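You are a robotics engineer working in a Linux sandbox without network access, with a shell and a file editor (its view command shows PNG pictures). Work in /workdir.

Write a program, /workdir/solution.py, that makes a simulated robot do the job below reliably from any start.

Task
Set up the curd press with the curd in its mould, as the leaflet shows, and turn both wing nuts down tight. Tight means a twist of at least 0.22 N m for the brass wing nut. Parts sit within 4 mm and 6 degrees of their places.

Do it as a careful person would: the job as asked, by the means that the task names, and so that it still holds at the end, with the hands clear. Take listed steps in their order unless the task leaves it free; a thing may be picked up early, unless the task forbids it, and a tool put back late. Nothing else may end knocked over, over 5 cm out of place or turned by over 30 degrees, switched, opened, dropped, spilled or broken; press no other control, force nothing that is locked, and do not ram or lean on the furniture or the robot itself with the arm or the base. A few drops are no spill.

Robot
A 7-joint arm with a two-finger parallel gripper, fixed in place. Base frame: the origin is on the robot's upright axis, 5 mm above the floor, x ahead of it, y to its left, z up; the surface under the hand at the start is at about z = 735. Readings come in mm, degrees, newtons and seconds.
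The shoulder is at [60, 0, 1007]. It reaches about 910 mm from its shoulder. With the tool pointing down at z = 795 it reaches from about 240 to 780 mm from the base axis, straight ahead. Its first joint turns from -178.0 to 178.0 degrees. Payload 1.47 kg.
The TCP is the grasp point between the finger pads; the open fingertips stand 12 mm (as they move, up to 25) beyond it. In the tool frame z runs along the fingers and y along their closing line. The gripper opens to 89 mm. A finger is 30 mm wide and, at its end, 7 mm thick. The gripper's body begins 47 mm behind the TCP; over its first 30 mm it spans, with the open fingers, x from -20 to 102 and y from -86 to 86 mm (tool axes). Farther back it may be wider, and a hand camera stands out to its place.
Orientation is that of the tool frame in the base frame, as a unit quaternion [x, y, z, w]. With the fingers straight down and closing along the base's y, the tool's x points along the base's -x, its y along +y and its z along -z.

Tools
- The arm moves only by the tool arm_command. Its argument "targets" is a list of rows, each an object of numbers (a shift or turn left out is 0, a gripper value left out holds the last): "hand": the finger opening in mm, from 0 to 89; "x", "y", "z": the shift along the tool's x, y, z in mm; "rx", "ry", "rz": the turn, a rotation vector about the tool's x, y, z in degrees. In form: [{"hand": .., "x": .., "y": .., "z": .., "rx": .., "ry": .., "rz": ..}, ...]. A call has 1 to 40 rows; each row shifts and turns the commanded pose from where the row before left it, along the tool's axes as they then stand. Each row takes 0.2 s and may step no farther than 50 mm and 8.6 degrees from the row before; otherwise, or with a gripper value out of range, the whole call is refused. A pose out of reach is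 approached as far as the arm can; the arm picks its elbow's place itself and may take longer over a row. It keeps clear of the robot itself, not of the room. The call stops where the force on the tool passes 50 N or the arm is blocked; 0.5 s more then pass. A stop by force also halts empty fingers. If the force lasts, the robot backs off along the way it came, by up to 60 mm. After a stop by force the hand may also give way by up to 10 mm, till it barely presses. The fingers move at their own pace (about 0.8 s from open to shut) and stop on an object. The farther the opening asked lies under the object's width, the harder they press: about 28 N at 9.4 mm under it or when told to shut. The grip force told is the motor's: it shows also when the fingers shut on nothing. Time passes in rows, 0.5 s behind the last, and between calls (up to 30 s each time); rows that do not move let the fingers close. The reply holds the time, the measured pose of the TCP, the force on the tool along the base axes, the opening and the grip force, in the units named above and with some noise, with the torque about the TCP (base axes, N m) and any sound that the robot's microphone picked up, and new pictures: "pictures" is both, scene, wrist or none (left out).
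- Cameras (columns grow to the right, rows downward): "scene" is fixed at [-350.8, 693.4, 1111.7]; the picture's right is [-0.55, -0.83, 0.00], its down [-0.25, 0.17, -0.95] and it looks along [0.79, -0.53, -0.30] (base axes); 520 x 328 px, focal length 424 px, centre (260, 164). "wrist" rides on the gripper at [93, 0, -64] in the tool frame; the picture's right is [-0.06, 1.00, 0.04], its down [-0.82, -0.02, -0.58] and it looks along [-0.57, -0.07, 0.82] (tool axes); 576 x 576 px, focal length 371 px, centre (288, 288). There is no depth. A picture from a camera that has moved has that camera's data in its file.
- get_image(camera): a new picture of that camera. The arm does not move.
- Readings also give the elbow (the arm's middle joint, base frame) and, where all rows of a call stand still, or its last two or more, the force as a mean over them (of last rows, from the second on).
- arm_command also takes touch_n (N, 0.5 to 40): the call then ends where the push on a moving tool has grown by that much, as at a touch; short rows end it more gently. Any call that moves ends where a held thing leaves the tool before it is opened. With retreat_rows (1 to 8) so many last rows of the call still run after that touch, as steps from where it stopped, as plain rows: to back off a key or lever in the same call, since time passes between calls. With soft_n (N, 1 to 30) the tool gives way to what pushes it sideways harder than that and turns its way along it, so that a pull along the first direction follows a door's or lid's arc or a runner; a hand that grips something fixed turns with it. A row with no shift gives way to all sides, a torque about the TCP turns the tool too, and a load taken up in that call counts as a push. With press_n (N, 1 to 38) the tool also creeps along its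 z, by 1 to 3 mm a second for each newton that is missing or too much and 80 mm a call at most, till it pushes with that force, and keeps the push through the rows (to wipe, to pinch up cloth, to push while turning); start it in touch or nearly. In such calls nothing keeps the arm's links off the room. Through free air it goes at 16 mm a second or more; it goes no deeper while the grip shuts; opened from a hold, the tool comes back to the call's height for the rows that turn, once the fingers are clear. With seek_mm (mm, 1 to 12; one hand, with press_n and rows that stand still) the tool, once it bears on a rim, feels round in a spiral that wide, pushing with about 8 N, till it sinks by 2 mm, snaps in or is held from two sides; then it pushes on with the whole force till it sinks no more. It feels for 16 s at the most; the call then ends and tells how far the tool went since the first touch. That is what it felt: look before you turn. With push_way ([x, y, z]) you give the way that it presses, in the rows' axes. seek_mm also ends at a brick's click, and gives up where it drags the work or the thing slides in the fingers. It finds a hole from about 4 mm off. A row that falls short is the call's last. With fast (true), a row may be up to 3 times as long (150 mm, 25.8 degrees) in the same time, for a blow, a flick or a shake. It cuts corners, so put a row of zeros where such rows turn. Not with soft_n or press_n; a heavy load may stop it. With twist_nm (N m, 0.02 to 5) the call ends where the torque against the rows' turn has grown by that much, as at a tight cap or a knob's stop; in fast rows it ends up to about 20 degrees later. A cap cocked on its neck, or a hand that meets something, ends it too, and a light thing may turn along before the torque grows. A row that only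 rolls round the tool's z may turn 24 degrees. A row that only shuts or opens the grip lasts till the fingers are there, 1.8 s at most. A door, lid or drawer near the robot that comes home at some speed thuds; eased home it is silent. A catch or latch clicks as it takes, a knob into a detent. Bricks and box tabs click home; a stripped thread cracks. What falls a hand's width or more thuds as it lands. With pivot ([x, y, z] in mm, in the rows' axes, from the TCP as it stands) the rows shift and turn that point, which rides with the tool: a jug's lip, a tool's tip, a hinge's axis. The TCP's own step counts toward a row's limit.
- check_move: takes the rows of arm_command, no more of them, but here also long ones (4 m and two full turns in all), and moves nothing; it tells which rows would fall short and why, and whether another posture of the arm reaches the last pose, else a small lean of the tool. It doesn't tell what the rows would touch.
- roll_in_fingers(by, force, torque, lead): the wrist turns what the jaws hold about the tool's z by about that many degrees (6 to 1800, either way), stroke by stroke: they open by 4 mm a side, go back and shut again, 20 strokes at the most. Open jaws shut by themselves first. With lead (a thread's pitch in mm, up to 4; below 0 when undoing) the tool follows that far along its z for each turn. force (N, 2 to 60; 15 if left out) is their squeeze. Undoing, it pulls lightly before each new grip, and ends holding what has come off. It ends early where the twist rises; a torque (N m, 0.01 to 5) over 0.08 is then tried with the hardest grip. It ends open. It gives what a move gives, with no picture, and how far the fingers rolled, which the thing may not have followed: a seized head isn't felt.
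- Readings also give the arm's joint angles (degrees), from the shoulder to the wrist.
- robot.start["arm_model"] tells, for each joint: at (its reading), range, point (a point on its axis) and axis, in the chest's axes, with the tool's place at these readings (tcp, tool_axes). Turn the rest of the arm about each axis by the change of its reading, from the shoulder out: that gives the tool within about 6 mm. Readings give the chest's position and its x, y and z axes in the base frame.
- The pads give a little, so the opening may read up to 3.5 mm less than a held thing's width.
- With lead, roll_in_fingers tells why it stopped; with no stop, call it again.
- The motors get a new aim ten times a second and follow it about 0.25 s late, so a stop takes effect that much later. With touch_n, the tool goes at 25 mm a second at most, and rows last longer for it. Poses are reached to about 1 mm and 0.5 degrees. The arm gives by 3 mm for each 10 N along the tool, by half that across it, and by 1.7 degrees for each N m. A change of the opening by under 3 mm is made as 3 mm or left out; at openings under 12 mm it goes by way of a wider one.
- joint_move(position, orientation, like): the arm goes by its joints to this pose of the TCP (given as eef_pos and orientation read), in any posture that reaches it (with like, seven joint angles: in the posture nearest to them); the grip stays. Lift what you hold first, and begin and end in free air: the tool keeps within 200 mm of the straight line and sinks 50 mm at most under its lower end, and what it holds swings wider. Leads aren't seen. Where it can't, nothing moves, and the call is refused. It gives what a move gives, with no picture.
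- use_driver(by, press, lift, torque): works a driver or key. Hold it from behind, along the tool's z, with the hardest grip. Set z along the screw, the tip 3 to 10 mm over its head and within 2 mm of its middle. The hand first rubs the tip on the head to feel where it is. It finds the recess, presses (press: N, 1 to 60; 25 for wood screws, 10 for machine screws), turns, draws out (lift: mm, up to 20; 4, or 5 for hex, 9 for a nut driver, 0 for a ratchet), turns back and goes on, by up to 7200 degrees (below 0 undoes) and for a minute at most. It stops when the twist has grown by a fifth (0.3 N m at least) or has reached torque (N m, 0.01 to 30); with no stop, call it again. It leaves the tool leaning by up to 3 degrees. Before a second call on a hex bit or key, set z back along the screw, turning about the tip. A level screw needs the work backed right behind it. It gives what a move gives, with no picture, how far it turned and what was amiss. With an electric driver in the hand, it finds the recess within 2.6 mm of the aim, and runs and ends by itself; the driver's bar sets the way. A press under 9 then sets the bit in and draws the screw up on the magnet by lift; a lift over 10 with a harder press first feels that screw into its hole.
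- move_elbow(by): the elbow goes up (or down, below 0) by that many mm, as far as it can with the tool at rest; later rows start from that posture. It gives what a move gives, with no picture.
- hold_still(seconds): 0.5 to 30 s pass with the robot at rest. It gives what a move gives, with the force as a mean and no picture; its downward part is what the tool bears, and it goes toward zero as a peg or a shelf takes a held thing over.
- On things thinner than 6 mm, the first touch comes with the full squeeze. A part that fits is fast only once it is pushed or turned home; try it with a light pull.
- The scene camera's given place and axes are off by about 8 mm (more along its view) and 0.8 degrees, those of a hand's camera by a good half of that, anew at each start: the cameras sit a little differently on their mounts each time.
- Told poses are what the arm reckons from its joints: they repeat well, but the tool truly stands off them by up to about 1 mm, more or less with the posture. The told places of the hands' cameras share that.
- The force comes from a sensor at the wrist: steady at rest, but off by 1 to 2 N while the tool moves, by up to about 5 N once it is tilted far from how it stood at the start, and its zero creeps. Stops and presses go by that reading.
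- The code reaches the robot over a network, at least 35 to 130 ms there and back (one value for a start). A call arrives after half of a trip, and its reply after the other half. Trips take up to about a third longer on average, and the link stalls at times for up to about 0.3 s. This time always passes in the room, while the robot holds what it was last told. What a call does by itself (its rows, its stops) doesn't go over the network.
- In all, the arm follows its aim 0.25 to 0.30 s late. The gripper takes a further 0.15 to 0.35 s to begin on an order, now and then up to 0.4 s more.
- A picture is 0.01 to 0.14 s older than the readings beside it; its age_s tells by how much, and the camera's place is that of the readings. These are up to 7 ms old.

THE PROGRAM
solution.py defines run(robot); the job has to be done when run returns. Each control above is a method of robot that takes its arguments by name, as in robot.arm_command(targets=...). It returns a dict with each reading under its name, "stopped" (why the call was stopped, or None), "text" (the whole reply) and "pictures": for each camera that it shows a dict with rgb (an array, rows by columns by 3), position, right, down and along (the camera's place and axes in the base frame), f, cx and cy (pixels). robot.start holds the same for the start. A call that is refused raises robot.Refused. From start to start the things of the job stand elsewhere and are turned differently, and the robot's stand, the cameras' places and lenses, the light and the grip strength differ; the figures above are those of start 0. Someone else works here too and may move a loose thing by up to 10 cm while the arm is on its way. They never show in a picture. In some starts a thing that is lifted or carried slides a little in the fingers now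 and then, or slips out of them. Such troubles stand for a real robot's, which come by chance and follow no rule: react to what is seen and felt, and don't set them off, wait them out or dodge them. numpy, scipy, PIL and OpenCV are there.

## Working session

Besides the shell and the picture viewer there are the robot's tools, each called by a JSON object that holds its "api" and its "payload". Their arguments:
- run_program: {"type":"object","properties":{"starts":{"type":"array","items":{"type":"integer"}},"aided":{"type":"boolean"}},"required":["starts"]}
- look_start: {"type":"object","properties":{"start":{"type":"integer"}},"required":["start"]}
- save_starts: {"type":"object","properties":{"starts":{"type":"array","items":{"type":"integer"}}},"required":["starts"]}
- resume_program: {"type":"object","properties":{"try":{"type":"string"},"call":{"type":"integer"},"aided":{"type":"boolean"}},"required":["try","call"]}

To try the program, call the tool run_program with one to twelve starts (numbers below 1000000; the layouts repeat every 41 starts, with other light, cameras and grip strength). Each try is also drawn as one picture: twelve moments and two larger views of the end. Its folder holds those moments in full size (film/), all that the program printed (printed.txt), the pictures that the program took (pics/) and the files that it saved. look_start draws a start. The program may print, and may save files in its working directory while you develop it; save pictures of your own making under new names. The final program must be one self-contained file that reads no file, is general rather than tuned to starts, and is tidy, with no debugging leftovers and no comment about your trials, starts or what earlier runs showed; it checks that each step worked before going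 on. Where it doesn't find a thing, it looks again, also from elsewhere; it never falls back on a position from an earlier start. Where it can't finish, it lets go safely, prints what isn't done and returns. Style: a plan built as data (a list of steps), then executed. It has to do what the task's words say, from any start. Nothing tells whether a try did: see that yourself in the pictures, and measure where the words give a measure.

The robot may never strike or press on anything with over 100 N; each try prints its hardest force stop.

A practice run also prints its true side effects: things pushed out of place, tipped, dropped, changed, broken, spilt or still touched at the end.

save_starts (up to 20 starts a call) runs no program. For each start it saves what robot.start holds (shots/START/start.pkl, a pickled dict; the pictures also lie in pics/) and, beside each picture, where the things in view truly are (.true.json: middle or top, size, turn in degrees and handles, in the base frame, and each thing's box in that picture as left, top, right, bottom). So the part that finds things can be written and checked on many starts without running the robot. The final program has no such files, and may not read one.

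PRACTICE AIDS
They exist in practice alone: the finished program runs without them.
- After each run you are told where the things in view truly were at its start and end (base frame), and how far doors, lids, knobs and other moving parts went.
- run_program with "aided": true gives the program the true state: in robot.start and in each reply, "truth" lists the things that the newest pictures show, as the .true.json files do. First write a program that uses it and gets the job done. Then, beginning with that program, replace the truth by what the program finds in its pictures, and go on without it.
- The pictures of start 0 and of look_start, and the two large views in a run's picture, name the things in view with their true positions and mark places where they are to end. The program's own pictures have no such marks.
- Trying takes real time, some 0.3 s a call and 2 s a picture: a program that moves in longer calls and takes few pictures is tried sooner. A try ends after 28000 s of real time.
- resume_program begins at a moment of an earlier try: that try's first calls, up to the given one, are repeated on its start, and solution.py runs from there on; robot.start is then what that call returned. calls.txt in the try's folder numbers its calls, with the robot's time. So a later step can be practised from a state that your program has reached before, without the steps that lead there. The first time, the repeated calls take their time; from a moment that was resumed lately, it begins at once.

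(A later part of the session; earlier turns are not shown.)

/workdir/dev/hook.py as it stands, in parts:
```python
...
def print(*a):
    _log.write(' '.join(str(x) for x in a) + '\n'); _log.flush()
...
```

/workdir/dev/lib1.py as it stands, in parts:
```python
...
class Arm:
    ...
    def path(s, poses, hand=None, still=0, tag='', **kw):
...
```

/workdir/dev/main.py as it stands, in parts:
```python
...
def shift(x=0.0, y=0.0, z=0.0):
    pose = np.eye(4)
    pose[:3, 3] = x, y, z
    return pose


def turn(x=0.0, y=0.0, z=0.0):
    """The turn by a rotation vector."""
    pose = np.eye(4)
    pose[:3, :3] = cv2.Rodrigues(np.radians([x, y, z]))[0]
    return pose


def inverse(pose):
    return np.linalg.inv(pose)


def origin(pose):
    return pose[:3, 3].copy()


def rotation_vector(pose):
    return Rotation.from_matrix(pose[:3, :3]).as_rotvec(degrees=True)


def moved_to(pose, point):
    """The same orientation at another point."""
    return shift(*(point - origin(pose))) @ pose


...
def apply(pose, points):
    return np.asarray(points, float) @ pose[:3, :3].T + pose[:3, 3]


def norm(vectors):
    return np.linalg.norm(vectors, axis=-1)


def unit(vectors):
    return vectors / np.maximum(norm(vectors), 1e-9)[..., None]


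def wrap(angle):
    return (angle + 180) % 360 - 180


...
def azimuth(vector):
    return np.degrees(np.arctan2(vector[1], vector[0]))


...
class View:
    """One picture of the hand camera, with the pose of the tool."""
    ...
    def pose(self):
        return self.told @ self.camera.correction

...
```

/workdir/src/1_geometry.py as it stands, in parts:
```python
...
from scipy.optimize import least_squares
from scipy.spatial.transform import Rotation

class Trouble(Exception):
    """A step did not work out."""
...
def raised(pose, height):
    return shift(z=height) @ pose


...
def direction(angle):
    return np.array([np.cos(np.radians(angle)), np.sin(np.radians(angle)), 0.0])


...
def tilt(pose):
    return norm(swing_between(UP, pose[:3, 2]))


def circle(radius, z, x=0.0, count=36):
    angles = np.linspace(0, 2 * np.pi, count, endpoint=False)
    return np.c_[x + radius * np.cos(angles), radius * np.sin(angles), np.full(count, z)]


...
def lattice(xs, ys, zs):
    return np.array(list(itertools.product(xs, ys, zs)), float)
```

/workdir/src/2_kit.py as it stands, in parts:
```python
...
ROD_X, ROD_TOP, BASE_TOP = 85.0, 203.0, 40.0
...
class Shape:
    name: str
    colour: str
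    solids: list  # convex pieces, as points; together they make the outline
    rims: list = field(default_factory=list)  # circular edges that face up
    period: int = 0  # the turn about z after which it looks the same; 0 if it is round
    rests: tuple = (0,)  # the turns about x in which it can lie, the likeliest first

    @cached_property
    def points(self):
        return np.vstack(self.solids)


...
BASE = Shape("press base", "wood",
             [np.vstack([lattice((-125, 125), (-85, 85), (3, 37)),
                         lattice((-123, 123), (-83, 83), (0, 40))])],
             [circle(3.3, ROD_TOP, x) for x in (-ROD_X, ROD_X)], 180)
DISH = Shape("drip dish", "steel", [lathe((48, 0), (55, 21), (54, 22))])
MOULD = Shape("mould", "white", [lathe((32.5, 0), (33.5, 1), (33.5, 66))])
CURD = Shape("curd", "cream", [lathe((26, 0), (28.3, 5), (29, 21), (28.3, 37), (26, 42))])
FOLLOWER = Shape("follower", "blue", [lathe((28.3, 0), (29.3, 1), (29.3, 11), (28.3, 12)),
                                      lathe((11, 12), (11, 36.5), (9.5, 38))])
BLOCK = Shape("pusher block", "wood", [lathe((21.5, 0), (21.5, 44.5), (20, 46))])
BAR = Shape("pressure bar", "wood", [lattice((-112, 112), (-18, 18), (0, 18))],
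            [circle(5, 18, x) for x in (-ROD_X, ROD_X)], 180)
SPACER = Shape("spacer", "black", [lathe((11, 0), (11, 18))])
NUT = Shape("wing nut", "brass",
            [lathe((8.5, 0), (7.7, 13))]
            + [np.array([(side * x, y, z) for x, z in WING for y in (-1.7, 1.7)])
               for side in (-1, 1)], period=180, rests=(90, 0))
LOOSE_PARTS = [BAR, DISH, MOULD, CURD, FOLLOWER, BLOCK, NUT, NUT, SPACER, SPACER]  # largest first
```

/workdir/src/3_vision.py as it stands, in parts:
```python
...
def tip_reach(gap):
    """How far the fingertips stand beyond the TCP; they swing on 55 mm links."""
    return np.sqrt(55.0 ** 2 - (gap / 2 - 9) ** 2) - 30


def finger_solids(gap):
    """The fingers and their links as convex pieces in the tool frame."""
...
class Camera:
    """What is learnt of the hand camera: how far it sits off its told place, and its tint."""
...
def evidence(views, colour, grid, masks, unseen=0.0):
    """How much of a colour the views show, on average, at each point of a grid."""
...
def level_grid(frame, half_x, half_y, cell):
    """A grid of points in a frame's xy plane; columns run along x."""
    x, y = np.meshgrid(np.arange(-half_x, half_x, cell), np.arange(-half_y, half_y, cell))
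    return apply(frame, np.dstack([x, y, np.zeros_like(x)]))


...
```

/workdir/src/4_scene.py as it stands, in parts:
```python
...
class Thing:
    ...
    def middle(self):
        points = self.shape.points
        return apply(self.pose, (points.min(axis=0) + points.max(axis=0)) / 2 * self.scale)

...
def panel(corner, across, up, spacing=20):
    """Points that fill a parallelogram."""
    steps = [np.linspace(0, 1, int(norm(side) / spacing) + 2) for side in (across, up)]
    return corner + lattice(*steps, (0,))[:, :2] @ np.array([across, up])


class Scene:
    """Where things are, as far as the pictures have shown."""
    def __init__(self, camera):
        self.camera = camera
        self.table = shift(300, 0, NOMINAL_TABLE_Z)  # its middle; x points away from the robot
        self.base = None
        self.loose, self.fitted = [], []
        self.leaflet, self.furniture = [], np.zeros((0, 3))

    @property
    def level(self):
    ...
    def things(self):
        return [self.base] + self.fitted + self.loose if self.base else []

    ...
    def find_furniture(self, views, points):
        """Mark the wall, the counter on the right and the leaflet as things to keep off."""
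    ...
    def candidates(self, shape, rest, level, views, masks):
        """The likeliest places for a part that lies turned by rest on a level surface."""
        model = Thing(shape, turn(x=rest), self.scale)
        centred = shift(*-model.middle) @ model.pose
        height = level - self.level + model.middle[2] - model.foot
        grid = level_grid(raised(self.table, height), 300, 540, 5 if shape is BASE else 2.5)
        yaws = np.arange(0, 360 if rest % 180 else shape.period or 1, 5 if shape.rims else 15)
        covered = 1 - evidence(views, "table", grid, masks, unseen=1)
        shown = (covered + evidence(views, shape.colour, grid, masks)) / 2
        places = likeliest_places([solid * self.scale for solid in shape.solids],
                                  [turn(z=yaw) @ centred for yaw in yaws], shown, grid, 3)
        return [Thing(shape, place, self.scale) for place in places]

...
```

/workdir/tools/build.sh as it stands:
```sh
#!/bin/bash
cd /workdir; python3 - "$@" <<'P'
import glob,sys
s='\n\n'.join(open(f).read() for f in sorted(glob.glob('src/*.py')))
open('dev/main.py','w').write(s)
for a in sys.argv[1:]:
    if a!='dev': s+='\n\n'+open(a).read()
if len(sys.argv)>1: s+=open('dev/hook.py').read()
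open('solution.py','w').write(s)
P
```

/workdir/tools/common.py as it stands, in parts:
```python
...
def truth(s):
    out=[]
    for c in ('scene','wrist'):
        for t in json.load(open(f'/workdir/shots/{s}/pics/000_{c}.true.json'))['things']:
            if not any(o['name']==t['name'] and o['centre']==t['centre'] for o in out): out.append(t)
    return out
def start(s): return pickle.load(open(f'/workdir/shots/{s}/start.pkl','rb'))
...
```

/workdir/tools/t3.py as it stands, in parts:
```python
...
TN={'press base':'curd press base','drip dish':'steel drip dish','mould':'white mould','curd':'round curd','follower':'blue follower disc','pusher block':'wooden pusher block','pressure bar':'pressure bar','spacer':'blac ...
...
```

View /workdir/pics/a.jpg

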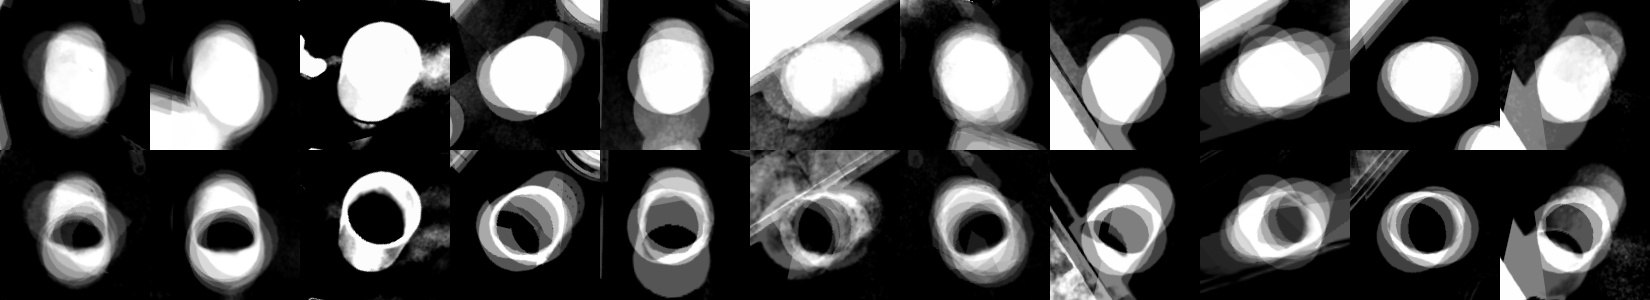

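```bash
cd /workdir && python3 - <<'E'
s=open('src/4_scene.py').read()
s=s.replace('''        shown = (covered + evidence(views, shape.colour, grid, masks)) / 2
''','''        coloured = cv2.morphologyEx(evidence(views, shape.colour, grid, masks), cv2.MORPH_CLOSE,
                                    np.ones((19, 19) if shape is MOULD else (1, 1)))  # dark inside
        shown = covered * coloured
''')
open('src/4_scene.py','w').write(s)
E
bash tools/build.sh; python3 tools/t3.py | grep -v base0 | grep -v -E "  z|yaw"; python3 - <<'E'
import sys; sys.path.insert(0,'/workdir/tools')
from common import *
for s in list(range(48))+[82,83]:
    T=truth(s); z=[t for t in T if 'base' in t['name']][0]['foot_top_z'][0]
    for t in T:
        if 'slate' not in t['name'] and t['foot_top_z'][0]<z+50 and (abs(t['foot_top_z'][0]-z)>1 or t['tilt'] not in (0,90)): print(s,t['name'],t['foot_top_z'][0]-z,t['tilt'],end='; ')
print([t for t in truth(0) if 'slate' in t['name']])
E
```

```text
pressure bar
  xy [0.2 1.7 0.7 2.  0.8 2.6 0.6 1.9 1.5 0.2 1.5]
  good [0.88 1.   0.99 0.98 0.97 0.95 0.97 0.97 0.99 0.99 0.98]
  bad [0.69 0.78 0.82 0.76 0.76 0.71 0.74 0.75 0.78 0.75 0.73]
drip dish
  xy [2.3 4.4 1.8 1.6 2.1 3.3 0.7 2.1 3.  0.8 2.6]
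  good [0.88 0.64 0.8  1.   0.85 0.86 0.99 0.92 0.82 0.95 0.77]
  bad [0.39 0.27 0.32 0.26 0.24 0.29 0.29 0.38 0.4  0.3  0.26]
mould
  xy [0.5 0.9 1.  1.7 0.7 1.1 0.2 1.2 0.9 0.6 1.3]
  good [0.89 0.87 0.83 0.99 0.95 0.55 0.97 0.93 0.97 0.98 0.72]
  bad [0.06 0.12 0.02 0.14 0.07 0.17 0.27 0.03 0.   0.06 0.03]
curd
  xy [0.5 1.5 1.2 1.9 2.  4.7 1.8 2.2 0.5 0.6 1.7]
  good [0.72 0.83 0.75 0.84 0.78 0.85 0.96 0.76 0.84 0.99 0.79]
  bad [0.12 0.   0.12 0.14 0.21 0.17 0.22 0.   0.   0.15 0.13]
follower
  xy [0.8 1.8 0.5 2.  0.9 2.8 0.7 2.5 0.8 0.2 0.6]
  good [1.   1.   1.   1.   0.87 0.99 0.99 1.   0.99 1.   0.97]
  bad [0. 0. 0. 0. 0. 0. 0. 0. 0. 0. 0.]
pusher block
  xy [0.6 1.8 0.4 1.9 0.5 4.9 0.8 2.4 0.3 0.8 1.1]
  good [0.99 1.   0.91 0.98 0.91 0.97 1.   0.94 1.   0.97 0.99]
  bad [0.14 0.27 0.26 0.19 0.12 0.19 0.25 0.18 0.15 0.31 0.21]
wing nut
  xy [1.  0.5 3.2 2.2 0.3 1.  3.4 2.3 0.2 0.5 3.6 2.3 1.1 0.5 3.6 2.  0.9 1.4 0.9 1.1 1.6 1.4]
  good [0.97 0.93 0.93 0.87 0.94 0.91 0.85 0.81 0.81 0.76 0.89 0.87 0.87 0.71 0.91 0.69 0.9  0.79 0.96 0.81 0.94 0.9 ]
  bad [0.24 0.25 0.4  0.4  0.38 0.28 0.12 0.27 0.2  0.2  0.32 0.35 0.28 0.24 0.1  0.27 0.27 0.21 0.53 0.53 0.14 0.16]
spacer
  xy [0.8 0.9 1.8 2.5 0.3 0.2 1.9 1.8 0.7 1.1 3.  2.7 1.5 1.  2.6 2.4 0.3 1.4 0.1 0.3 1.1 0.5]
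  good [1.   0.94 0.96 0.95 0.99 0.98 1.   0.92 0.92 0.81 0.87 0.86 0.99 0.98 0.8  0.76 0.98 0.78 0.96 0.89 1.   0.92]
  bad [0.64 0.64 0.55 0.56 0.12 0.43 0.26 0.26 0.15 0.53 0.09 0.37 0.47 0.47 0.11 0.51 0.55 0.55 0.12 0.18 0.12 0.38]
0 white mould 6.0 0; 6 round curd 6.0 0; 11 round curd 5.0 0; 13 blue follower disc 6.0 0; 14 round curd -1.0 8; 15 round curd 6.0 0; 16 round curd -1.0 7; 17 wooden pusher block 5.0 0; 18 round curd 6.0 0; 19 round curd 6.0 0; 25 round curd 6.0 0; 26 round curd 6.0 0; 28 round curd 6.0 0; 30 round curd 6.0 0; 36 round curd -2.0 9; 37 round curd 6.0 0; 41 white mould 6.0 0; 47 round curd 6.0 0; 82 white mould 6.0 0; [{'name': 'small slate board', 'centre': [304.0, 520.0, 738.0], 'size': [109.0, 96.0, 6.0], 'yaw': -11.0, 'tilt': 0, 'foot_top_z': [735.0, 741.0], 'box': [99, 252, 164, 288]}]
```

```bash
cd /workdir && ls src tools
cat src/4_scene.py | sed -n 95,170p; cat tools/l.sh tools/log.sh
```

```text
src:
1_geometry.py
2_kit.py
3_vision.py
4_scene.py

tools:
build.sh
calib0.py
common.py
l.sh
layouts.py
log.sh
sheet.py
t1.py
t2.py
t3.py
t4.py
        normals = unit(np.cross(triples[:, 1] - triples[:, 0], triples[:, 2] - triples[:, 0]))
        near = abs(((points - triples[:, :1]) * normals[:, None]).sum(2)) < 4
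        sheet = points[near[(near.sum(1) * norm(normals[:, :2]).round()).argmax()]]
        middle = sheet.mean(axis=0)
        normal = np.linalg.svd(sheet - middle, full_matrices=False)[2][2]
        across = unit(np.cross(UP, normal))
        slope = np.cross(normal, across)
        middle -= slope * (middle[2] - self.level) / slope[2]
        ends = []
        for way in (-across, across):  # each end is where some view shows the table instead
            steps = np.percentile((sheet - middle) @ way, 97) + np.arange(0, 200, 4)
            grid = middle + steps[:, None, None] * way + np.arange(10, 60, 5)[:, None] * slope
            bare = np.max([evidence([view], "table", grid, [view.clear]).mean(1)
                           for view in views], axis=0) > 0.6
            ends.append(middle + way * steps[np.r_[bare[:-1], True].argmax()])
        return ends[0], ends[1] - ends[0], slope * LEAFLET_ASPECT * norm(ends[1] - ends[0])

    def masks(self, views, thing=None):
        """For each view, 0 where a known thing hides this one (or, without one, anything)."""
        masks = []
        for view in views:
            solids = list(self.leaflet) if thing is None else []
            for other in self.things:
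                if thing is None or other is not thing and self.in_front(other, thing, view):
                    solids += other.solids
            masks.append(view.clear * (1 - view.cover(solids, 2)))
        return masks

    @staticmethod
    def in_front(one, other, view):
        eye = origin(view.pose)
        if one.points[:, 2].max() < other.foot + 8:
            return False
        return one.foot > other.foot + 8 or norm((one.middle - eye)[:2]) < norm((other.middle - eye)[:2])

    def match(self, thing, views):
        """How well the views show the thing at its pose; None if they don't show that place."""
        return agreement(thing.shape, thing.pose, thing.scale, views, self.masks(views, thing))

    def refine(self, thing, views, freedom, **options):
        thing.pose, thing.scale = fit(thing.shape, thing.pose, thing.scale, views,
                                      self.masks(views, thing), freedom, **options)

    def candidates(self, shape, rest, level, views, masks):
        """The likeliest places for a part that lies turned by rest on a level surface."""
        model = Thing(shape, turn(x=rest), self.scale)
        centred = shift(*-model.middle) @ model.pose
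        height = level - self.level + model.middle[2] - model.foot
        grid = level_grid(raised(self.table, height), 300, 540, 5 if shape is BASE else 2.5)
        yaws = np.arange(0, 360 if rest % 180 else shape.period or 1, 5 if shape.rims else 15)
        covered = 1 - evidence(views, "table", grid, masks, unseen=1)
        coloured = cv2.morphologyEx(evidence(views, shape.colour, grid, masks), cv2.MORPH_CLOSE,
                                    np.ones((19, 19) if shape is MOULD else (1, 1)))  # dark inside
        shown = covered * coloured
        places = likeliest_places([solid * self.scale for solid in shape.solids],
                                  [turn(z=yaw) @ centred for yaw in yaws], shown, grid, 3)
        return [Thing(shape, place, self.scale) for place in places]

    def find(self, shape, views):
        """The thing of this shape, not yet known, that the views show best; or None."""
        masks, best, best_match = self.masks(views), None, 0.3
        for rest in shape.rests:
            for thing in self.candidates(shape, rest, self.level, views, masks):
                seen = [view for view in views if view.shows(thing.middle)]
                if not seen:
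                    continue
                self.refine(thing, seen, [10, 10, 3, 0, 0, 10, 0], reaches=(10, 6, 3, 2))
                match = self.match(thing, seen) or 0
                if DEBUG is not None:
                    DEBUG.append((shape.name, rest, thing, match))
                if match > best_match:
                    best, best_match = thing, match
        return best
DEBUG = None
#!/bin/bash
/workdir/tools/log.sh $1 | sed -E "s/: the force on the tool changed.* t ([0-9.]+).*/ touch/; s/\.0([], ])/\1/g; s/F \[[^]]*\] (.*)\{'mean force': (\[[^]]*\])/Fm \2 \1/; s/ t [0-9.]+//" | uniq | cut -c1-${2:-200}
#!/bin/bash
d=${1:-$(ls -d runs/* | tail -1)}; [ -d "$d" ] || d=$(ls -d runs/$1*)
sed -E "s/ \[-?[0-9]+(, -?[0-9]+){6}\]//; s/, /,/g; s/ +/ /g" $(find $d -name log.txt | head -1)
```

```bash
cd /workdir && cat > src/5_arm.py <<'E'
# ---------------------------------------------------------------- the arm

# The joint angles that plans may use: clear of the limits, the elbow up and never straight.
JOINT_RANGES = np.array([(-120, 150), (-80, 105), (-1, 1), (40, 170), (-100, 100), (-85, 165),
                         (-165, 165)])


def hand_pose(heading, lean=0.0):
    """Fingers down, with the camera's side towards the heading and the tips leaning that way."""
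    return turn(z=heading) @ turn(x=180) @ turn(y=lean)


class Linkage:
    """The arm's kinematics, from the model that the robot tells."""

    def __init__(self, start):
        model = start["arm_model"]
        chest, tool = shift(*start["chest position"]), shift(*model["tcp"])
        chest[:3, :3] = np.transpose(start["chest axes"])
        tool[:3, :3] = np.transpose(model["tool_axes"])
        self.angles, self.tool = np.array(model["at"]), chest @ turn_exactly(tool)
        self.points = apply(chest, model["point"])
        self.axes = unit(np.array(model["axis"]) @ chest[:3, :3].T)
        self.twists = np.zeros((7, 4, 4))
        self.twists[:, :3, :3] = np.cross(np.eye(3), self.axes[:, None])
        self.twists[:, :3, 3] = np.cross(self.points, self.axes)

    def bearing(self, point):
        return azimuth(point - self.points[0])

    def distance(self, point):
        return norm((point - self.points[0])[..., :2])

    def forward(self, joints):
        """The tool's pose, and a point and the axis of each joint."""
        angles = np.radians(joints - self.angles)[:, None, None]
        steps = np.eye(4) + np.sin(angles) * self.twists
        steps += (1 - np.cos(angles)) * (self.twists @ self.twists)
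        chain = np.array(list(itertools.accumulate(steps, np.matmul)))
        points = np.einsum("nij,nj->ni", chain[:, :3, :3], self.points) + chain[:, :3, 3]
        return chain[-1] @ self.tool, points, np.einsum("nij,nj->ni", chain[:, :3, :3], self.axes)

    def posture(self, pose):
        """The joint angles that reach a pose with the elbow up; None if there are none."""
        bearing = self.bearing(apply(pose, (0, 0, -250)))
        local = turn(z=-bearing) @ pose
        lean = np.degrees(np.arctan2(local[0, 2], -local[2, 2]))
        roll = azimuth((turn(y=lean) @ local)[:3, 0])
        joints, free = np.array([bearing, 15, 0, 105, 0, 60 - lean, -roll]), [0, 1, 3, 4, 5, 6]
        for _ in range(20):
            tool, points, axes = self.forward(joints)
            error = np.r_[origin(pose) - origin(tool), 5 * rotation_vector(pose @ inverse(tool))]
            if norm(error) < 0.5:
                joints = wrap(joints)
                return joints if (joints == np.clip(joints, *JOINT_RANGES.T)).all() else None
            slopes = np.c_[np.radians(np.cross(axes, origin(tool) - points)), 5 * axes][free]
            step = np.linalg.solve(slopes @ slopes.T + 0.02 * np.eye(6), slopes @ error)
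            joints[free] += step * min(1, 25 / abs(step).max())
        return None


class Arm:
    """The robot's controls, with its latest readings."""

    def __init__(self, robot, camera):
        self.robot, self.camera = robot, camera
        self.read(robot.start)
        self.mount = inverse(self.tool) @ self.view.told

    def read(self, reply):
        self.tool = shift(*reply["eef_pos"])
        self.tool[:3, :3] = Rotation.from_quat(reply["orientation"]).as_matrix()
        self.joints, self.gap = np.array(reply["joint angles"]), reply["finger_gap"]
        self.force = np.array(reply.get("mean force", reply["force"]))
        self.twist, self.stopped = reply["wrist_torque"][2], reply.get("stopped")
        picture = reply["pictures"].get("wrist")
        self.view = picture and View(self.camera, picture, self.tool, self.gap)

    def command(self, rows, **options):
        """Run rows of arm_command. True if nothing stopped them."""
        self.read(self.robot.arm_command(targets=rows, **options))
        return not self.stopped

    def rows_to(self, pose, step):
        """Rows that lead straight to a pose."""
        change = inverse(self.tool) @ pose
        rotation = rotation_vector(change)
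        count = int(np.clip(np.ceil(max(norm(origin(change)) / step, norm(rotation) / 8)), 1, 38))
        rows = []
        for k in range(count):
            way = apply(turn(*(-rotation * k / count)), origin(change) / count)
            values = np.r_[way, rotation / count].tolist()
            rows.append(dict(zip(("x", "y", "z", "rx", "ry", "rz"), values)))
        return rows

    def move(self, pose, step=25, **options):
        return self.command(self.rows_to(pose, step), **options)

    def settle(self, pose, **options):
        """Take up what the arm still stands off a pose."""
        return self.command(self.rows_to(pose, 5) + [{"x": 0.0}] * 2, **options)

    def swing(self, pose, joints):
        orientation = Rotation.from_matrix(pose[:3, :3]).as_quat()
        self.read(self.robot.joint_move(position=origin(pose).tolist(),
                                        orientation=orientation.tolist(), like=joints.tolist()))
        return not self.stopped

    def fingers(self, opening, **options):
        self.command([{"hand": float(np.clip(opening, 0, 89))}] + [{"x": 0.0}] * 3, **options)

    def look(self):
        self.command([{"x": 0.0}], pictures="wrist")
        return self.view
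E
python3 - <<'E'
s=open('/workdir/src/1_geometry.py').read()
s=s.replace('''def moved_to(''','''def turn_exactly(pose):
    """The pose with its rounded axes made square again."""
    return shift(*origin(pose)) @ turn(*rotation_vector(pose))


def moved_to(''')
open('/workdir/src/1_geometry.py','w').write(s)
E
bash tools/build.sh; cat > /tmp/a.py <<'E'
import sys,time; sys.path[:0]=['/workdir/tools','/workdir/dev']
from common import start
from main import *
np.set_printoptions(precision=0,suppress=True,linewidth=200)
L=Linkage(start(3)); t=time.time(); n=0
for r,z,roll,lean in [(450,1120,0,40),(280,770,0,0),(320,770,90,0),(700,770,150,0),(715,770,0,0),(850,760,0,35),(850,760,45,50),(800,760,45,35),(500,762,0,57),(450,762,0,57),(600,762,0,57),(500,762,30,57),(540,762,0,-33),(570,762,0,-33),(540,860,0,-33),(500,762,60,57),(500,762,90,45),(670,1040,0,0)]:
    print(r,z,roll,lean,L.posture(shift(60+r,0,z)@hand_pose(roll,lean))); n+=1
print((time.time()-t)/n)
E
python3 /tmp/a.py
```

```text
450 1120 0 40 [ -0. -33.   0. 139.   0.  34.  -0.]
280 770 0 0 [ -0. -10.   0. 167.   0.  22.  -0.]
320 770 90 0 [ -0.  -3.   0. 160.   0.  23. -90.]
700 770 150 0 [  -0.   62.    0.   55.   -0.   64. -150.]
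715 770 0 0 [-0. 68.  0. 44. -0. 69. -0.]
850 760 0 35 None
850 760 45 50 None
800 760 45 35 [ -6.  75.   0.  41.  38.  47. -73.]
500 762 0 57 [ -0.  43.   0. 147.  -0. -68.   0.]
450 762 0 57 [ -0.  44.   0. 155.  -0. -76.   0.]
600 762 0 57 [ -0.  47.   0. 129.  -0. -53.   0.]
500 762 30 57 None
540 762 0 -33 [-0. 58.  0. 63. -0. 92. -0.]
570 762 0 -33 [ -0.  70.   0.  41.  -0. 102.  -0.]
540 860 0 -33 [ -0.  51.   0.  58.  -0. 104.  -0.]
500 762 60 57 [ -19.   30.    0.  126.   85.   56. -151.]
500 762 90 45 [ -16.   35.    0.  110.   50.   62. -142.]
670 1040 0 0 None
0.002950429916381836
```

```bash
cd /workdir && python3 - <<'E'
s=open('src/2_kit.py').read()
s=s.replace('''    rests: tuple = (0,)  # the turns about x in which it can lie, the likeliest first
''','''    rests: tuple = (0,)  # the turns about x in which it can lie, the likeliest first
    skin: list = field(default_factory=list)  # points on it, where its corners lie far apart
''')
s=s.replace('''[circle(3.3, ROD_TOP, x) for x in (-ROD_X, ROD_X)], 180)''','''[circle(3.3, ROD_TOP, x) for x in (-ROD_X, ROD_X)], 180,
             skin=[lattice(np.linspace(-125, 125, 26), np.linspace(-85, 85, 18), (BASE_TOP,))]
             + [circle(4, z, x, 4) for x in (-ROD_X, ROD_X) for z in np.arange(ROD_TOP, 40, -8)])''')
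s=s.replace('''[circle(5, 18, x) for x in (-ROD_X, ROD_X)], 180)''','''[circle(5, 18, x) for x in (-ROD_X, ROD_X)], 180,
            skin=[lattice(np.linspace(-112, 112, 29), (-18, 0, 18), (18,))])''')
s+='''

@dataclass(frozen=True)
class Grip:
    """A way to hold a part. The fingers may pitch about their closing line."""
    width: float
    height: float  # of the point between the pads, on the part's axis
    depth: float  # how far the fingertips pass that point
    room: float  # how much wider the fingers open
    headings: tuple = tuple(range(0, 360, 15))
    floor: float = 0.0  # the fingers have to stay above this height
    aside: float = 0.0  # how far off the axis the point lies, along the closing line
    cant: float = 0.0  # of the closing line
    squeeze: float = 12.0  # how far under the width the fingers are told to shut


RIM = Grip(5.2, 15, 6, 12, aside=52.9, cant=9)
HUB = Grip(16.8, 9, 5, 18, (0, 180))
WING_TIPS = Grip(43.3, 19.5, 9, 13, (90, 270))
# The first grip of each part is the one for fitting it; the others only move it.
GRIPS = {
    DISH: [RIM],
    MOULD: [Grip(66.8, 54, 7, 20)],
    CURD: [Grip(58, 27, 8, 20, squeeze=4)],
    FOLLOWER: [Grip(22, 28, 7, 20, floor=12)],
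    BLOCK: [Grip(42.8, 34, 8, 18)],
    BAR: [Grip(36, 11, 8, 16, (0, 180))],
    SPACER: [Grip(22, 11, 7, 14)],
    NUT: [HUB, WING_TIPS, Grip(21.5, 10.7, 9, 14, (0,), cant=90),
          Grip(21.5, 10.7, 9, 14, (0,), cant=-90)],
}
'''
open('src/2_kit.py','w').write(s)
s=open('src/1_geometry.py').read()
s=s.replace("from scipy.spatial.transform","from scipy.spatial import ConvexHull, cKDTree\nfrom scipy.spatial.transform")
open('src/1_geometry.py','w').write(s)
s=open('src/5_arm.py').read()
s=s.replace("(40, 170)","(34, 170)")
open('src/5_arm.py','w').write(s)
s=open('src/4_scene.py').read()
s=s.replace('''    def masks(self''','''    def find_bare_places(self, views):
        """Note how far each place on the table is from its edges and from unknown things."""
        grid = level_grid(self.table, 280, 530, 10)
        bare = evidence(views, "table", grid, self.masks(views), unseen=1) > 0.25
        bare = cv2.morphologyEx(np.uint8(bare), cv2.MORPH_CLOSE, np.ones((3, 3)))
        away = cv2.distanceTransform(np.pad(bare, 1), cv2.DIST_L2, 3)[1:-1, 1:-1]
        self.places, self.bareness = grid.reshape(-1, 3), 10 * away.ravel()

    def obstacles(self, without=()):
        """Points on everything that stands on or by the table."""
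        return np.vstack([self.furniture] + [
            apply(thing.pose, np.vstack(thing.shape.solids + thing.shape.skin) * thing.scale)
            for thing in self.things if thing not in without])

    def masks(self''')
s=s.replace('''np.zeros((0, 3))
''','''np.zeros((0, 3))
        self.places = self.bareness = None
''')
open('src/4_scene.py','w').write(s)
E
cat > src/6_planning.py <<'E'
# ---------------------------------------------------------------- planning

HOVER = 85.0  # how far over a grasp the hand stops to look
HAND_BODY = [np.vstack([lattice((-25, 25), (-52, 52), (-47,)),
                        lattice((-37, 37), (-52, 52), (-90, -150))]),
             lattice((-55, -30), (-17, 17), (-125, -85)),
             np.vstack([lattice((78, 112), (-18, 18), (-80, -44)),
                        lattice((30, 45), (-18, 18), (-130, -100))]),
             np.vstack([circle(44, z, count=12) for z in (-150, -290)])]
LINKS = [(1, 3, 65), (3, 5, 50), (5, 6, 50)]  # from joint, to joint, radius


@lru_cache(maxsize=None)
def hand_solids(gap):
    knuckles = lattice((-15, 15), np.array([-1, 1]) * (50 + 0.42 * gap), (-63, -44))
    return finger_solids(gap) + [knuckles] + HAND_BODY


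class Space:
    """The room that the arm has among the obstacles, with its fingers opened so far."""

    def __init__(self, linkage, scene, gap, load=(), without=()):
        self.linkage, self.level, self.obstacles = linkage, scene.level, scene.obstacles(without)
        solids = hand_solids(round(gap)) + list(load)
        planes = [np.unique(ConvexHull(solid).equations.round(3), axis=0) for solid in solids]
        self.planes, self.firsts = np.vstack(planes), np.cumsum([0, *map(len, planes[:-1])])
        self.body = np.vstack(hand_solids(round(gap))[-5:])
        self.corners = np.vstack(solids)

    def clearance(self, joints, reaching_down=False):
        """The distance to the nearest obstacle. Fingers that reach down may near the table."""
        tool, points, _ = self.linkage.forward(joints)
        least = apply(tool, self.body if reaching_down else self.corners)[:, 2].min() - self.level
        local = apply(inverse(tool), self.obstacles)
        local = local[(abs(local - (0, 0, -110)) < (170, 170, 240)).all(axis=1)]
        if len(local):
            heights = local @ self.planes[:, :3].T + self.planes[:, 3]
            least = min(least, np.maximum.reduceat(heights, self.firsts, axis=1).min())
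        for first, second, radius in LINKS:
            lowest, link = points[[first, second], 2].min() - radius, points[second] - points[first]
            offsets = self.obstacles[self.obstacles[:, 2] > lowest - 50] - points[first]
            offsets -= np.clip(offsets @ link / (link @ link), 0, 1)[:, None] * link
            least = min(least, lowest - self.level, norm(offsets).min(initial=1e3) - radius)
        return least

    def along(self, postures):
        """The least clearance on a way that goes by the joints from posture to posture."""
        return min(self.clearance(joints) for start, end in zip(postures, postures[1:])
                   for joints in np.linspace(start, end, 2 + int(
                       (abs(end - start) / (2, 2, 4, 3, 5, 5, 10)).max())))

    def descent(self, pose, height):
        """The least clearance on the way down to a pose, and how strained the arm is there."""
        postures = []
        for lift in np.linspace(0, height, 2 + int(height / 45)):
            postures.append(self.linkage.posture(raised(pose, lift)))
            if postures[-1] is None:
                return -np.inf, np.inf
        strain = (abs(postures[0][4]) / 8 + abs(postures[0][6]) / 40
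                  + np.ptp(postures, axis=0)[4] / 2 + max(0, 50 - np.min(postures, axis=0)[3]) / 2)
        return min(self.clearance(joints, True) for joints in postures), strain

    def over(self, pose, height):
        """A pose within reach that lies over the given one, this high above the table at least."""
        inward = -direction(self.linkage.bearing(origin(pose)))
        for pull in range(0, 300, 30):
            waypoint = shift(*pull * inward) @ raised(pose, max(0, self.level + height - pose[2, 3]))
            if self.linkage.posture(waypoint) is not None:
                return waypoint
        return None

    def route(self, start, joints, goal):
        """The poses on the lowest clear way to a goal."""
        if self.linkage.posture(goal) is None:
            raise Trouble("a place is out of reach")
        enough = min(30, self.clearance(joints) - 3, self.clearance(self.linkage.posture(goal)) - 3)
        best, best_clearance = None, min(5, enough)
        for height in (0, 200, 290, 370, 450):
            stops = [self.over(end, height) for end in (start, goal)
                     if end[2, 3] < self.level + height - 10]
            stops = [stop for stop in stops if stop is not None] + [goal]
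            clearance = self.along([joints] + [self.linkage.posture(stop) for stop in stops])
            if clearance >= enough:
                return stops
            if clearance > best_clearance:
                best, best_clearance = stops, clearance
        if best is None:
            raise Trouble("the arm has no clear way")
        return best


@dataclass(eq=False)
class Grasp:
    grip: Grip
    pose: np.ndarray
    opening: float
    square: bool  # the fingers lie along the part's axis, so that it can be fitted
    cost: float


def grasps(thing):
    """All the ways to put the fingers round a thing, whatever stands near it."""
    scale, foot, lying = thing.scale, thing.foot, tilt(thing.pose) > 45
    for grip in GRIPS[thing.shape]:
        width, opening = grip.width * scale, min(89, grip.width * scale + grip.room)
        tip = tip_reach(width)
        tips = lattice((-15, 15), (-opening / 2 - 7, opening / 2 + 7), (tip,))
        for heading in grip.headings:
            frame = (thing.pose @ shift(z=grip.height * scale) @ hand_pose(heading)
                     @ shift(y=grip.aside * scale) @ turn(x=grip.cant))
            if abs(frame[2, 1]) > 0.2:
                continue
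            contacts = apply(frame, [(0, -width / 2, 0), (0, width / 2, 0)])
            cants = (0, -10, 10, -16, 16) if thing.shape.period else (0,)
            for pitch, cant in itertools.product(range(-180, 180, 5), cants):
                pose = frame @ turn(y=pitch) @ turn(x=cant)
                lean = np.degrees(np.arccos(np.clip(-pose[2, 2], -1, 1)))
                if lean > 57 or grip.aside and pitch:
                    continue
                pose = pose @ shift(z=grip.depth + min(abs(pitch), 30) / 10 - tip)
                lowest = apply(pose, tips)[:, 2].min()
                pose = raised(pose, max(0, foot + grip.floor * scale * (not lying) + 2 - lowest))
                on_pads = apply(inverse(pose), contacts)
                if abs(on_pads[:, 0]).max() > 12 or on_pads[:, 2].max() > tip - 2.5 + abs(cant) / 2.5:
                    continue
                square = grip is GRIPS[thing.shape][0] and not (pitch or cant or lying)
                rights_it = abs(pitch) <= (35 if lying else 57) and abs(grip.cant) < 45
                cost = 0 if square else 100 if rights_it else 200
                yield Grasp(grip, pose, opening, square,
                            cost + lean * (not square) / 2 + 2 * abs(cant) + abs(grip.cant) // 10)


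def crowding(clearance):
    return np.interp(clearance, (2, 6, 12, 30), (120, 40, 12, 0), left=np.inf)


def best_grasp(linkage, scene, thing):
    """The grasp that brings the thing nearest to being fitted, with the most room; or None."""
    best, spaces = None, {}
    for grasp in sorted(grasps(thing), key=lambda grasp: grasp.cost):
        if best and grasp.cost >= best.cost:
            break
        if grasp.grip not in spaces:
            spaces[grasp.grip] = Space(linkage, scene, grasp.opening, without=[thing])
        clearance, strain = spaces[grasp.grip].descent(grasp.pose, HOVER)
        grasp.cost += crowding(clearance) + strain
        if grasp.cost < (best.cost if best else np.inf):
            best = grasp
    return best


def free_places(linkage, scene, radius):
    """Places on the table for a thing of that radius, the roomiest and handiest first."""
    room = cKDTree(scene.obstacles()[:, :2]).query(scene.places[:, :2])[0]
    room = np.minimum(room, scene.bareness + 10) - radius
    merit = np.minimum(room, 80) - np.maximum(abs(linkage.distance(scene.places) - 500) - 40, 0) / 4
    merit[room < 15] = -np.inf
    places = []
    while len(places) < 6 and merit.max() > -np.inf:
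        places.append(np.r_[scene.places[merit.argmax(), :2], scene.level])
        merit[norm(scene.places - places[-1]) < 60] = -np.inf
    return places


def best_rest(linkage, scene, held, attitude, opening):
    """Where to set a held thing down for a better grasp: upright, or else as it lay before."""
    space = Space(linkage, scene, opening, held.solids)
    best, best_cost = None, np.inf
    for rank, place in enumerate(free_places(linkage, scene, held.shape.points[:, 1].max())):
        for resting, quarter in itertools.product((np.eye(4), attitude), (0, 90, -90, 45, -45, 150)):
            closing = azimuth((resting @ inverse(held.pose))[:3, 1])
            thing = Thing(held.shape, turn(z=linkage.bearing(place) - 90 + quarter - closing)
                          @ resting, held.scale)
            thing.pose = shift(*place - (*thing.middle[:2], thing.foot)) @ thing.pose
            if cKDTree(scene.places[scene.bareness < 20]).query(thing.points)[0].min() < 15:
                continue
            clearance, strain = space.descent(thing.pose @ inverse(held.pose), HOVER)
            cost = 4 * rank + crowding(clearance - 5) + strain
            if cost + (100 if tilt(resting) > 45 else 0) < best_cost:
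                grasp = best_grasp(linkage, scene, thing)
                if grasp and cost + grasp.cost < best_cost:
                    best, best_cost = thing, cost + grasp.cost
    if best is None:
        raise Trouble(f"there is no room to set the {held.shape.name} down")
    return best


def best_delivery(linkage, scene, held, seat, height, opening):
    """The tool's pose, with the most room, that brings a held thing down onto its seat."""
    space = Space(linkage, scene, opening, without=scene.fitted)
    poses = [seat @ turn(z=yaw) @ inverse(held.pose)
             for yaw in range(0, 360, 180 if held.shape is BAR else 10)]
    descents = [space.descent(pose, height) for pose in poses]
    costs = [crowding(clearance) + strain for clearance, strain in descents]
    if min(costs) == np.inf:
        raise Trouble(f"the hand can't bring the {held.shape.name} to its place")
    return poses[np.argmin(costs)]
E
bash tools/build.sh
cat > tools/t5.py <<'E'
import sys,time; sys.path[:0]=['/workdir/tools','/workdir/dev']
from t3 import *
from common import truth,start
def scene_of(s):
    T=truth(s); S=Scene(Camera()); b=[t for t in T if 'base' in t['name']][0]; k=b['size'][0]/250; z=b['foot_top_z'][0]
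    S.base=Thing(BASE,shift(*b['centre'][:2],z)@turn(z=b['yaw']),k)
    for sh in dict.fromkeys(LOOSE_PARTS):
        for t in T:
            if t['name']==TN[sh.name]:
                th=Thing(sh,turn(z=t['yaw'])@turn(x=90*(t['tilt']>45)),k); th.pose=shift(*(t['centre']-th.middle))@th.pose; S.loose.append(th)
    yaw=azimuth(start(s)['pictures']['scene']['along'])+YAW0
    P=apply(turn(z=-yaw),np.vstack([t.points for t in S.things])); 
    S.table=turn(z=yaw)@shift(P[:,0].min()+260,P[:,1].min()+490,z)
    S.find_furniture([],np.zeros((0,3)))
    l=[t for t in T if t['name']=='leaflet']
    if l: l=l[0]; F=shift(*l['centre'][:2],z)@turn(z=l['yaw']+90); w,d,h=l['size']; 
    else: F=turn(z=yaw)@shift(max(P[abs(P[:,1]-P[0:16,1].mean())<215,0].max()+130,P[:,0].min()+420),P[0:16,1].mean(),z); w,d,h=420,195,270
    S.furniture=np.vstack([S.furniture,panel(apply(F,(-d/2,-w/2,0)),w*F[:3,1],F[:3,:3]@(d*.85,0,h*1.1),15)])
    g=level_grid(S.table,280,530,10); S.places=g.reshape(-1,3); S.bareness=10*cv2.distanceTransform(np.pad(np.ones(g.shape[:2],np.uint8),1),cv2.DIST_L2,3)[1:-1,1:-1].ravel()
    return S
if __name__=='__main__':
  YAW0=np.mean([y-azimuth(start(s)['pictures']['scene']['along']) for s,y in ((1,37),(11,31),(16,6),(2,40),(20,1),(22,56))])
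  print([round(y-azimuth(start(s)['pictures']['scene']['along'])) for s,y in ((1,37),(11,31),(16,6),(2,40),(20,1),(22,56))])
  for s in eval(sys.argv[1]):
    S=scene_of(s); L=Linkage(start(s)); o=[]; t0=time.time()
    for sh,x,z in ((DISH,0,40),(MOULD,0,44),(CURD,0,90),(FOLLOWER,0,90),(BLOCK,0,102),(BAR,0,149),(SPACER,-85,167),(SPACER,85,167),(NUT,-85,185),(NUT,85,185)):
      w=sh.name.split()[-1][:3]
      try:
        c=[(best_grasp(L,S,t),t) for t in S.loose if t.shape is sh]
        if not c: continue
        g,th=min(c,key=lambda c:c[0].cost if c[0] else 1e9)
        for i in range(4):
            S.loose.remove(th)
            if g is None: w+=' NONE(%d)'%L.distance(th.middle); break
            held=Thing(sh,inverse(g.pose)@th.pose,th.scale); cl=Space(L,S,g.opening).descent(g.pose,HOVER)[0]; ln=180-tilt(g.pose)
            if not g.square or cl<10: w+=' %s%d%s'%('e'*(abs(g.grip.cant)>45)+'c'*int(abs(g.pose[2,1])>.05),round(np.degrees(np.arccos(min(1,-g.pose[2,2])))),'/%d'%cl if cl<10 else '')
            if g.square:
                seat=S.base.pose@shift(x*S.scale,0,z*S.scale); best_delivery(L,S,held,seat,(203-z)*S.scale+15,g.opening-4); S.fitted.append(Thing(sh,seat,S.scale)); break
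            th=best_rest(L,S,held,moved_to(th.pose,np.zeros(3)),g.opening); S.loose.append(th); g=best_grasp(L,S,th)
        else: w+=' LOOP'
      except Trouble as e: w+=' !'+str(e)[:14]
      if len(w)>3 and w!='nut 0 55': o.append(w)
    print(s,'; '.join(o),'%ds'%(time.time()-t0),flush=True)
E
(timeout 500 python3 tools/t5.py "range(0,41,2)" > /tmp/o1 2>&1 & timeout 500 python3 tools/t5.py "range(1,41,2)" > /tmp/o2 2>&1; wait); cat /tmp/o1 /tmp/o2
```

```text
[44, -44, 66, -62, -58, 46]
0 blo 5/6; bar NONE(526); spa 55/7; spa NONE(492); nut NONE(659); nut NONE(537) 28s
2 dis NONE(450); mou 35/3; cur NONE(725); fol 15/6; spa !the hand can't; nut 0 55 55 55 LOOP; nut 55 55 55 55 LOOP 33s
4 mou NONE(636); cur NONE(591); fol NONE(474); bar 0/3; nut 55 55 55 55 LOOP; nut 55 55 55 55 LOOP 22s
6 dis NONE(541); cur NONE(714); fol NONE(693); blo NONE(569); spa 0/8; nut 55 55 55 55 LOOP; nut 55 55 55 55 LOOP 32s
8 mou NONE(615); cur 10; spa 15; nut 55 55 55 55 LOOP; nut 55 55 55 55 LOOP 34s
10 mou NONE(617); bar NONE(739); spa 45; spa NONE(663); nut NONE(672); nut NONE(595) 23s
12 fol NONE(548); nut 0 55 55 55 LOOP; nut 55 55 55 55 LOOP 22s
14 cur 10; blo NONE(793); bar NONE(537); spa NONE(855); spa NONE(714); nut NONE(639); nut NONE(533) 16s
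16 mou NONE(671); bar NONE(635); spa NONE(503); spa NONE(394); nut ec51/7 55 55 55 LOOP; nut 55 55 55 55 LOOP 33s
18 dis c9/8; mou NONE(449); cur NONE(575); fol NONE(511); nut 55 55 55 55 LOOP; nut 55 55 55 55 LOOP 26s
20 mou NONE(398); cur NONE(675); fol NONE(474); bar 0/3; nut 0 55 55 55 LOOP; nut 55 55 55 55 LOOP 22s
22 cur 40; fol 0/4; blo 20; bar NONE(720); spa 30/4; spa NONE(640); nut 20 55 55 55 LOOP; nut 55 55 55 55 LOOP 34s
24 blo NONE(500); bar NONE(574); spa NONE(459); spa NONE(606); nut e5/6 55 55 55 LOOP; nut 55 55 55 55 LOOP 34s
26 cur NONE(577); blo 10; spa 20; nut 5 55 55 55 LOOP; nut 55 55 55 55 LOOP 29s
28 mou !the hand can't; cur 5 !the hand can't; fol !the hand can't; blo 30 !the hand can't; bar NONE(734); spa 40; spa 30/4 !the hand can't; nut NONE(573); nut NONE(658) 21s
30 fol NONE(704); bar NONE(685); spa 45; spa NONE(707); nut NONE(775); nut NONE(505) 19s
32 blo NONE(563); bar NONE(661); spa 45; spa 25/5 !the hand can't; nut 5/5 55 55 55 LOOP; nut 55 55 55 55 LOOP 48s
[44, -44, 66, -62, -58, 46]
1 cur 20; blo 45; bar NONE(697); spa NONE(705); spa NONE(549); nut NONE(798); nut NONE(596) 24s
3 mou !the hand can't; cur !the hand can't; fol !the hand can't; blo NONE(587); bar NONE(704); spa 55/6; spa NONE(513); nut 55 55 55 55 LOOP; nut 55 55 55 55 LOOP 43s
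5 cur 20; blo NONE(524); bar NONE(644); spa NONE(606); nut NONE(646); nut NONE(674) 18s
7 mou NONE(523); cur NONE(627); fol NONE(640); bar 10; nut 0 55 55 55 LOOP; nut 55 55 55 55 LOOP 32s
9 mou NONE(547); cur NONE(573); blo NONE(624); nut 0 55 55 55 LOOP; nut 55 55 55 55 LOOP 33s
11 mou 25/2; cur NONE(731); blo NONE(843); nut 55/7 55 55 55 LOOP; nut 55 55 55 55 LOOP 26s
13 fol NONE(667); nut 55 55 55 55 LOOP; nut 55 55 55 55 LOOP 17s
15 fol NONE(561); bar NONE(778); spa 20; spa 50; nut e40 55 55 55 LOOP; nut 55 55 55 55 LOOP 39s
17 dis c9/8; mou NONE(587); fol NONE(753); blo NONE(739); nut 0 55 55 55 LOOP; nut 55 55 55 55 LOOP 35s
19 mou NONE(564); bar NONE(712); spa 50; spa NONE(591); nut NONE(623); nut NONE(560) 25s
21 cur 15; bar NONE(600); spa NONE(694); nut ec46 55 55 55 LOOP; nut 55 55 55 55 LOOP 32s
23 dis NONE(314); mou NONE(449); cur NONE(498); fol NONE(389); blo 20/4; nut 55 55 55 55 LOOP; nut 55 55 55 55 LOOP 30s
25 dis NONE(358); mou NONE(392); cur NONE(542); fol NONE(431); blo 10; nut 55 55 55 55 LOOP; nut 55 55 55 55 LOOP 27s
27 mou NONE(581); cur NONE(594); fol NONE(468); spa 10; spa 20; nut 55 55 55 55 LOOP; nut 55 55 55 55 LOOP 32s
29 dis c9/7; mou NONE(527); cur NONE(827); fol NONE(746); nut 0 55 55 55 LOOP; nut 55 55 55 55 LOOP 24s
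31 dis NONE(497); mou NONE(624); cur NONE(774); fol NONE(610); spa !the hand can't; nut 0 55 55 55 LOOP; nut 55 55 55 55 LOOP 30s
```

```bash
cd /workdir && python3 - <<'E'
s=open('tools/t5.py').read()
s=s.replace("    yaw=azimuth(start(s)['pictures']['scene']['along'])+YAW0\n","""    A=np.vstack([t.points for t in S.things]); l=[t for t in T if t['name']=='leaflet']
    yaw=min(np.arange(-5,5.1)+l[0]['yaw']+90 if l else range(-2,62),key=lambda y:np.ptp(A@direction(y)))
""")
s=s.replace("P[:,1].min()+490,z)","min(P[:,1].min()+490,(P[:,1].min()+P[:,1].max())/2),z)")
s='\n'.join(l for l in s.split('\n') if 'YAW0' not in l and "print([round(y" not in l)
open('tools/t5.py','w').write(s)
E
cat > /tmp/a.py <<'E'
import sys; sys.path[:0]=['/workdir/tools']
from t5 import *
S=scene_of(0); L=Linkage(start(0)); S.loose=[t for t in S.loose if t.shape is NUT]; th=S.loose[1]
for i in range(3):
    g=best_grasp(L,S,th); S.loose.remove(th); held=Thing(NUT,inverse(g.pose)@th.pose,th.scale); print(g.cost,g.grip.width,L.posture(g.pose),'\n',held.pose[:3])
    th=best_rest(L,S,held,moved_to(th.pose,np.zeros(3)),g.opening); S.loose.append(th); print(th.middle,tilt(th.pose),[L.distance(p).round() for p in free_places(L,S,8)])
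E
python3 /tmp/a.py
```

```text
129.281902637377 43.3 [-24.42  41.76   0.   144.31  -6.94 -61.01  -0.85] 
 [[ 0.    0.82 -0.57  0.81]
 [ 1.   -0.    0.   -0.  ]
 [ 0.   -0.57 -0.82 34.77]]
[ 569.5 -170.   743.5] 90.0 [np.float64(532.0), np.float64(463.0), np.float64(528.0), np.float64(462.0), np.float64(529.0), np.float64(461.0)]
127.50451196610823 43.3 [-18.45  41.63   0.   144.64   0.01 -61.26   0.01] 
 [[ 0.    0.82 -0.57  0.81]
 [ 1.   -0.    0.   -0.  ]
 [ 0.   -0.57 -0.82 34.77]]
[ 569.5 -170.   743.5] 90.0 [np.float64(532.0), np.float64(463.0), np.float64(528.0), np.float64(462.0), np.float64(529.0), np.float64(461.0)]
127.50451196610823 43.3 [-18.45  41.63   0.   144.64   0.01 -61.26   0.01] 
 [[ 0.    0.82 -0.57  0.81]
 [ 1.   -0.    0.   -0.  ]
 [ 0.   -0.57 -0.82 34.77]]
[ 569.5 -170.   743.5] 90.0 [np.float64(532.0), np.float64(463.0), np.float64(528.0), np.float64(462.0), np.float64(529.0), np.float64(461.0)]
```

```bash
cd /workdir && cat >> /tmp/a.py <<'E'
S.loose.remove(th)
t=Thing(NUT,shift(569,-170,735)@turn(z=-18-90),1); p=t.pose@inverse(held.pose); print(p,L.posture(p)); sp=Space(L,S,56,held.solids); print(sp.descent(p,85), apply(p,sp.body)[:,2].min()); print(best_grasp(L,S,t))
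E
python3 /tmp/a.py | tail -12
```

```text
 [ 1.   -0.    0.   -0.  ]
 [ 0.   -0.57 -0.82 34.77]]
[ 569.5 -170.   743.5] 90.0 [np.float64(532.0), np.float64(463.0), np.float64(528.0), np.float64(462.0), np.float64(529.0), np.float64(461.0)]
[[   0.78   -0.31   -0.55  587.34]
 [  -0.25   -0.95    0.18 -175.96]
 [  -0.57    0.     -0.82  763.94]
 [   0.      0.      0.      1.  ]] [-18.37  66.66   0.    46.81  -0.2  101.52  -0.33]
(np.float64(0.7606616946266058), np.float64(4.550125534865666)) 735.7432533361704
Grasp(grip=Grip(width=16.8, height=9, depth=5, room=18, headings=(0, 180), floor=0.0, aside=0.0, cant=0.0, squeeze=12.0), pose=array([[  -0.31,   -0.95,   -0.  ,  569.  ],
       [  -0.95,    0.31,    0.  , -170.  ],
       [   0.  ,    0.  ,   -1.  ,  764.  ],
       [   0.  ,    0.  ,    0.  ,    1.  ]]), opening=34.8, square=True, cost=np.float64(2.239091939124468))
```

```bash
cd /workdir && sed -i 's/if lean > 57 or/if lean > 61 or/; s/(35 if lying else 57)/(30 if lying else 60)/' src/6_planning.py && bash tools/build.sh; export OMP_NUM_THREADS=1 OPENBLAS_NUM_THREADS=1; (timeout 560 python3 tools/t5.py "range(0,41,2)" > /tmp/o1 2>&1 & timeout 560 python3 tools/t5.py "range(1,41,2)" > /tmp/o2 2>&1; wait); cat /tmp/o1 /tmp/o2 | sort -n
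```

```text
0 bar 20/6; spa 0/8; nut 60; nut 0 60 11s
1 cur 20; nut 60; nut 0 60 12s
2 cur 5; spa 0/7; nut 0 60; nut e20 60 13s
3 nut 0 60; nut e10 60 12s
4 bar 0/3; nut 60; nut 5 60 8s
5 cur 20; nut 0 60; nut e5 60 14s
6 cur 5; nut 0 60; nut e0 60 16s
7 bar 10; nut 0 60; nut 20 60 14s
8 spa 5; nut 60; nut 60 11s
9 nut 0 60; nut e10 60 16s
10 bar 15; nut 0 60; nut 0 60 18s
11 cur 10; blo 35; nut 0 60; nut 0 60 22s
12 nut 0 60; nut 10 60 19s
13 nut 0 60; nut 0 60 15s
14 cur 10; blo 20; spa 40; nut 0 60; nut e10 60 31s
15 bar 30; nut 60; nut 0 60 13s
16 nut 0 60; nut e5 60 17s
17 fol 15; blo 10; nut 0 60; nut e50 60 21s
18 spa 0/5; nut 60; nut 0 60 13s
19 nut 0 60; nut 0 60 19s
20 bar 0/3; nut 0 60; nut 0 60 19s
21 cur 15; nut 0 60; nut 10 60 21s
22 cur 40; blo 20; bar 5; nut 15 60; nut 20 60 29s
23 nut 0 60; nut 0 60 17s
24 bar 0/6; nut 0 60; nut e15/9 60 22s
25 blo 15; nut 60; nut 0 60 16s
26 spa 20; nut 5 60; nut e45 60 24s
27 spa 10; spa 20; nut 0 60; nut 0 60 28s
28 cur 5; bar 10; spa 0/6; nut 0 60; nut 0 60 21s
29 cur 30; fol 10; nut 0 60; nut 0 60 25s
30 nut 0 60; nut 20 60 16s
31 cur 20; nut 0 60; nut 10 60 20s
32 nut e5 60; nut 15/8 60 19s
33 nut 0 60 11s
34 blo 10; bar 5; spa 0/4; nut 0 60 14s
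35 cur 15; spa 0/7; nut 0 60; nut ec51 60 21s
36 nut 0 60; nut 0 60 16s
37 nut 20 60; nut 10/8 60 19s
38 nut 60; nut e5 60 12s
39 nut 0 60; nut 5 60 18s
40 nut 0 60; nut e5 60 16s
```

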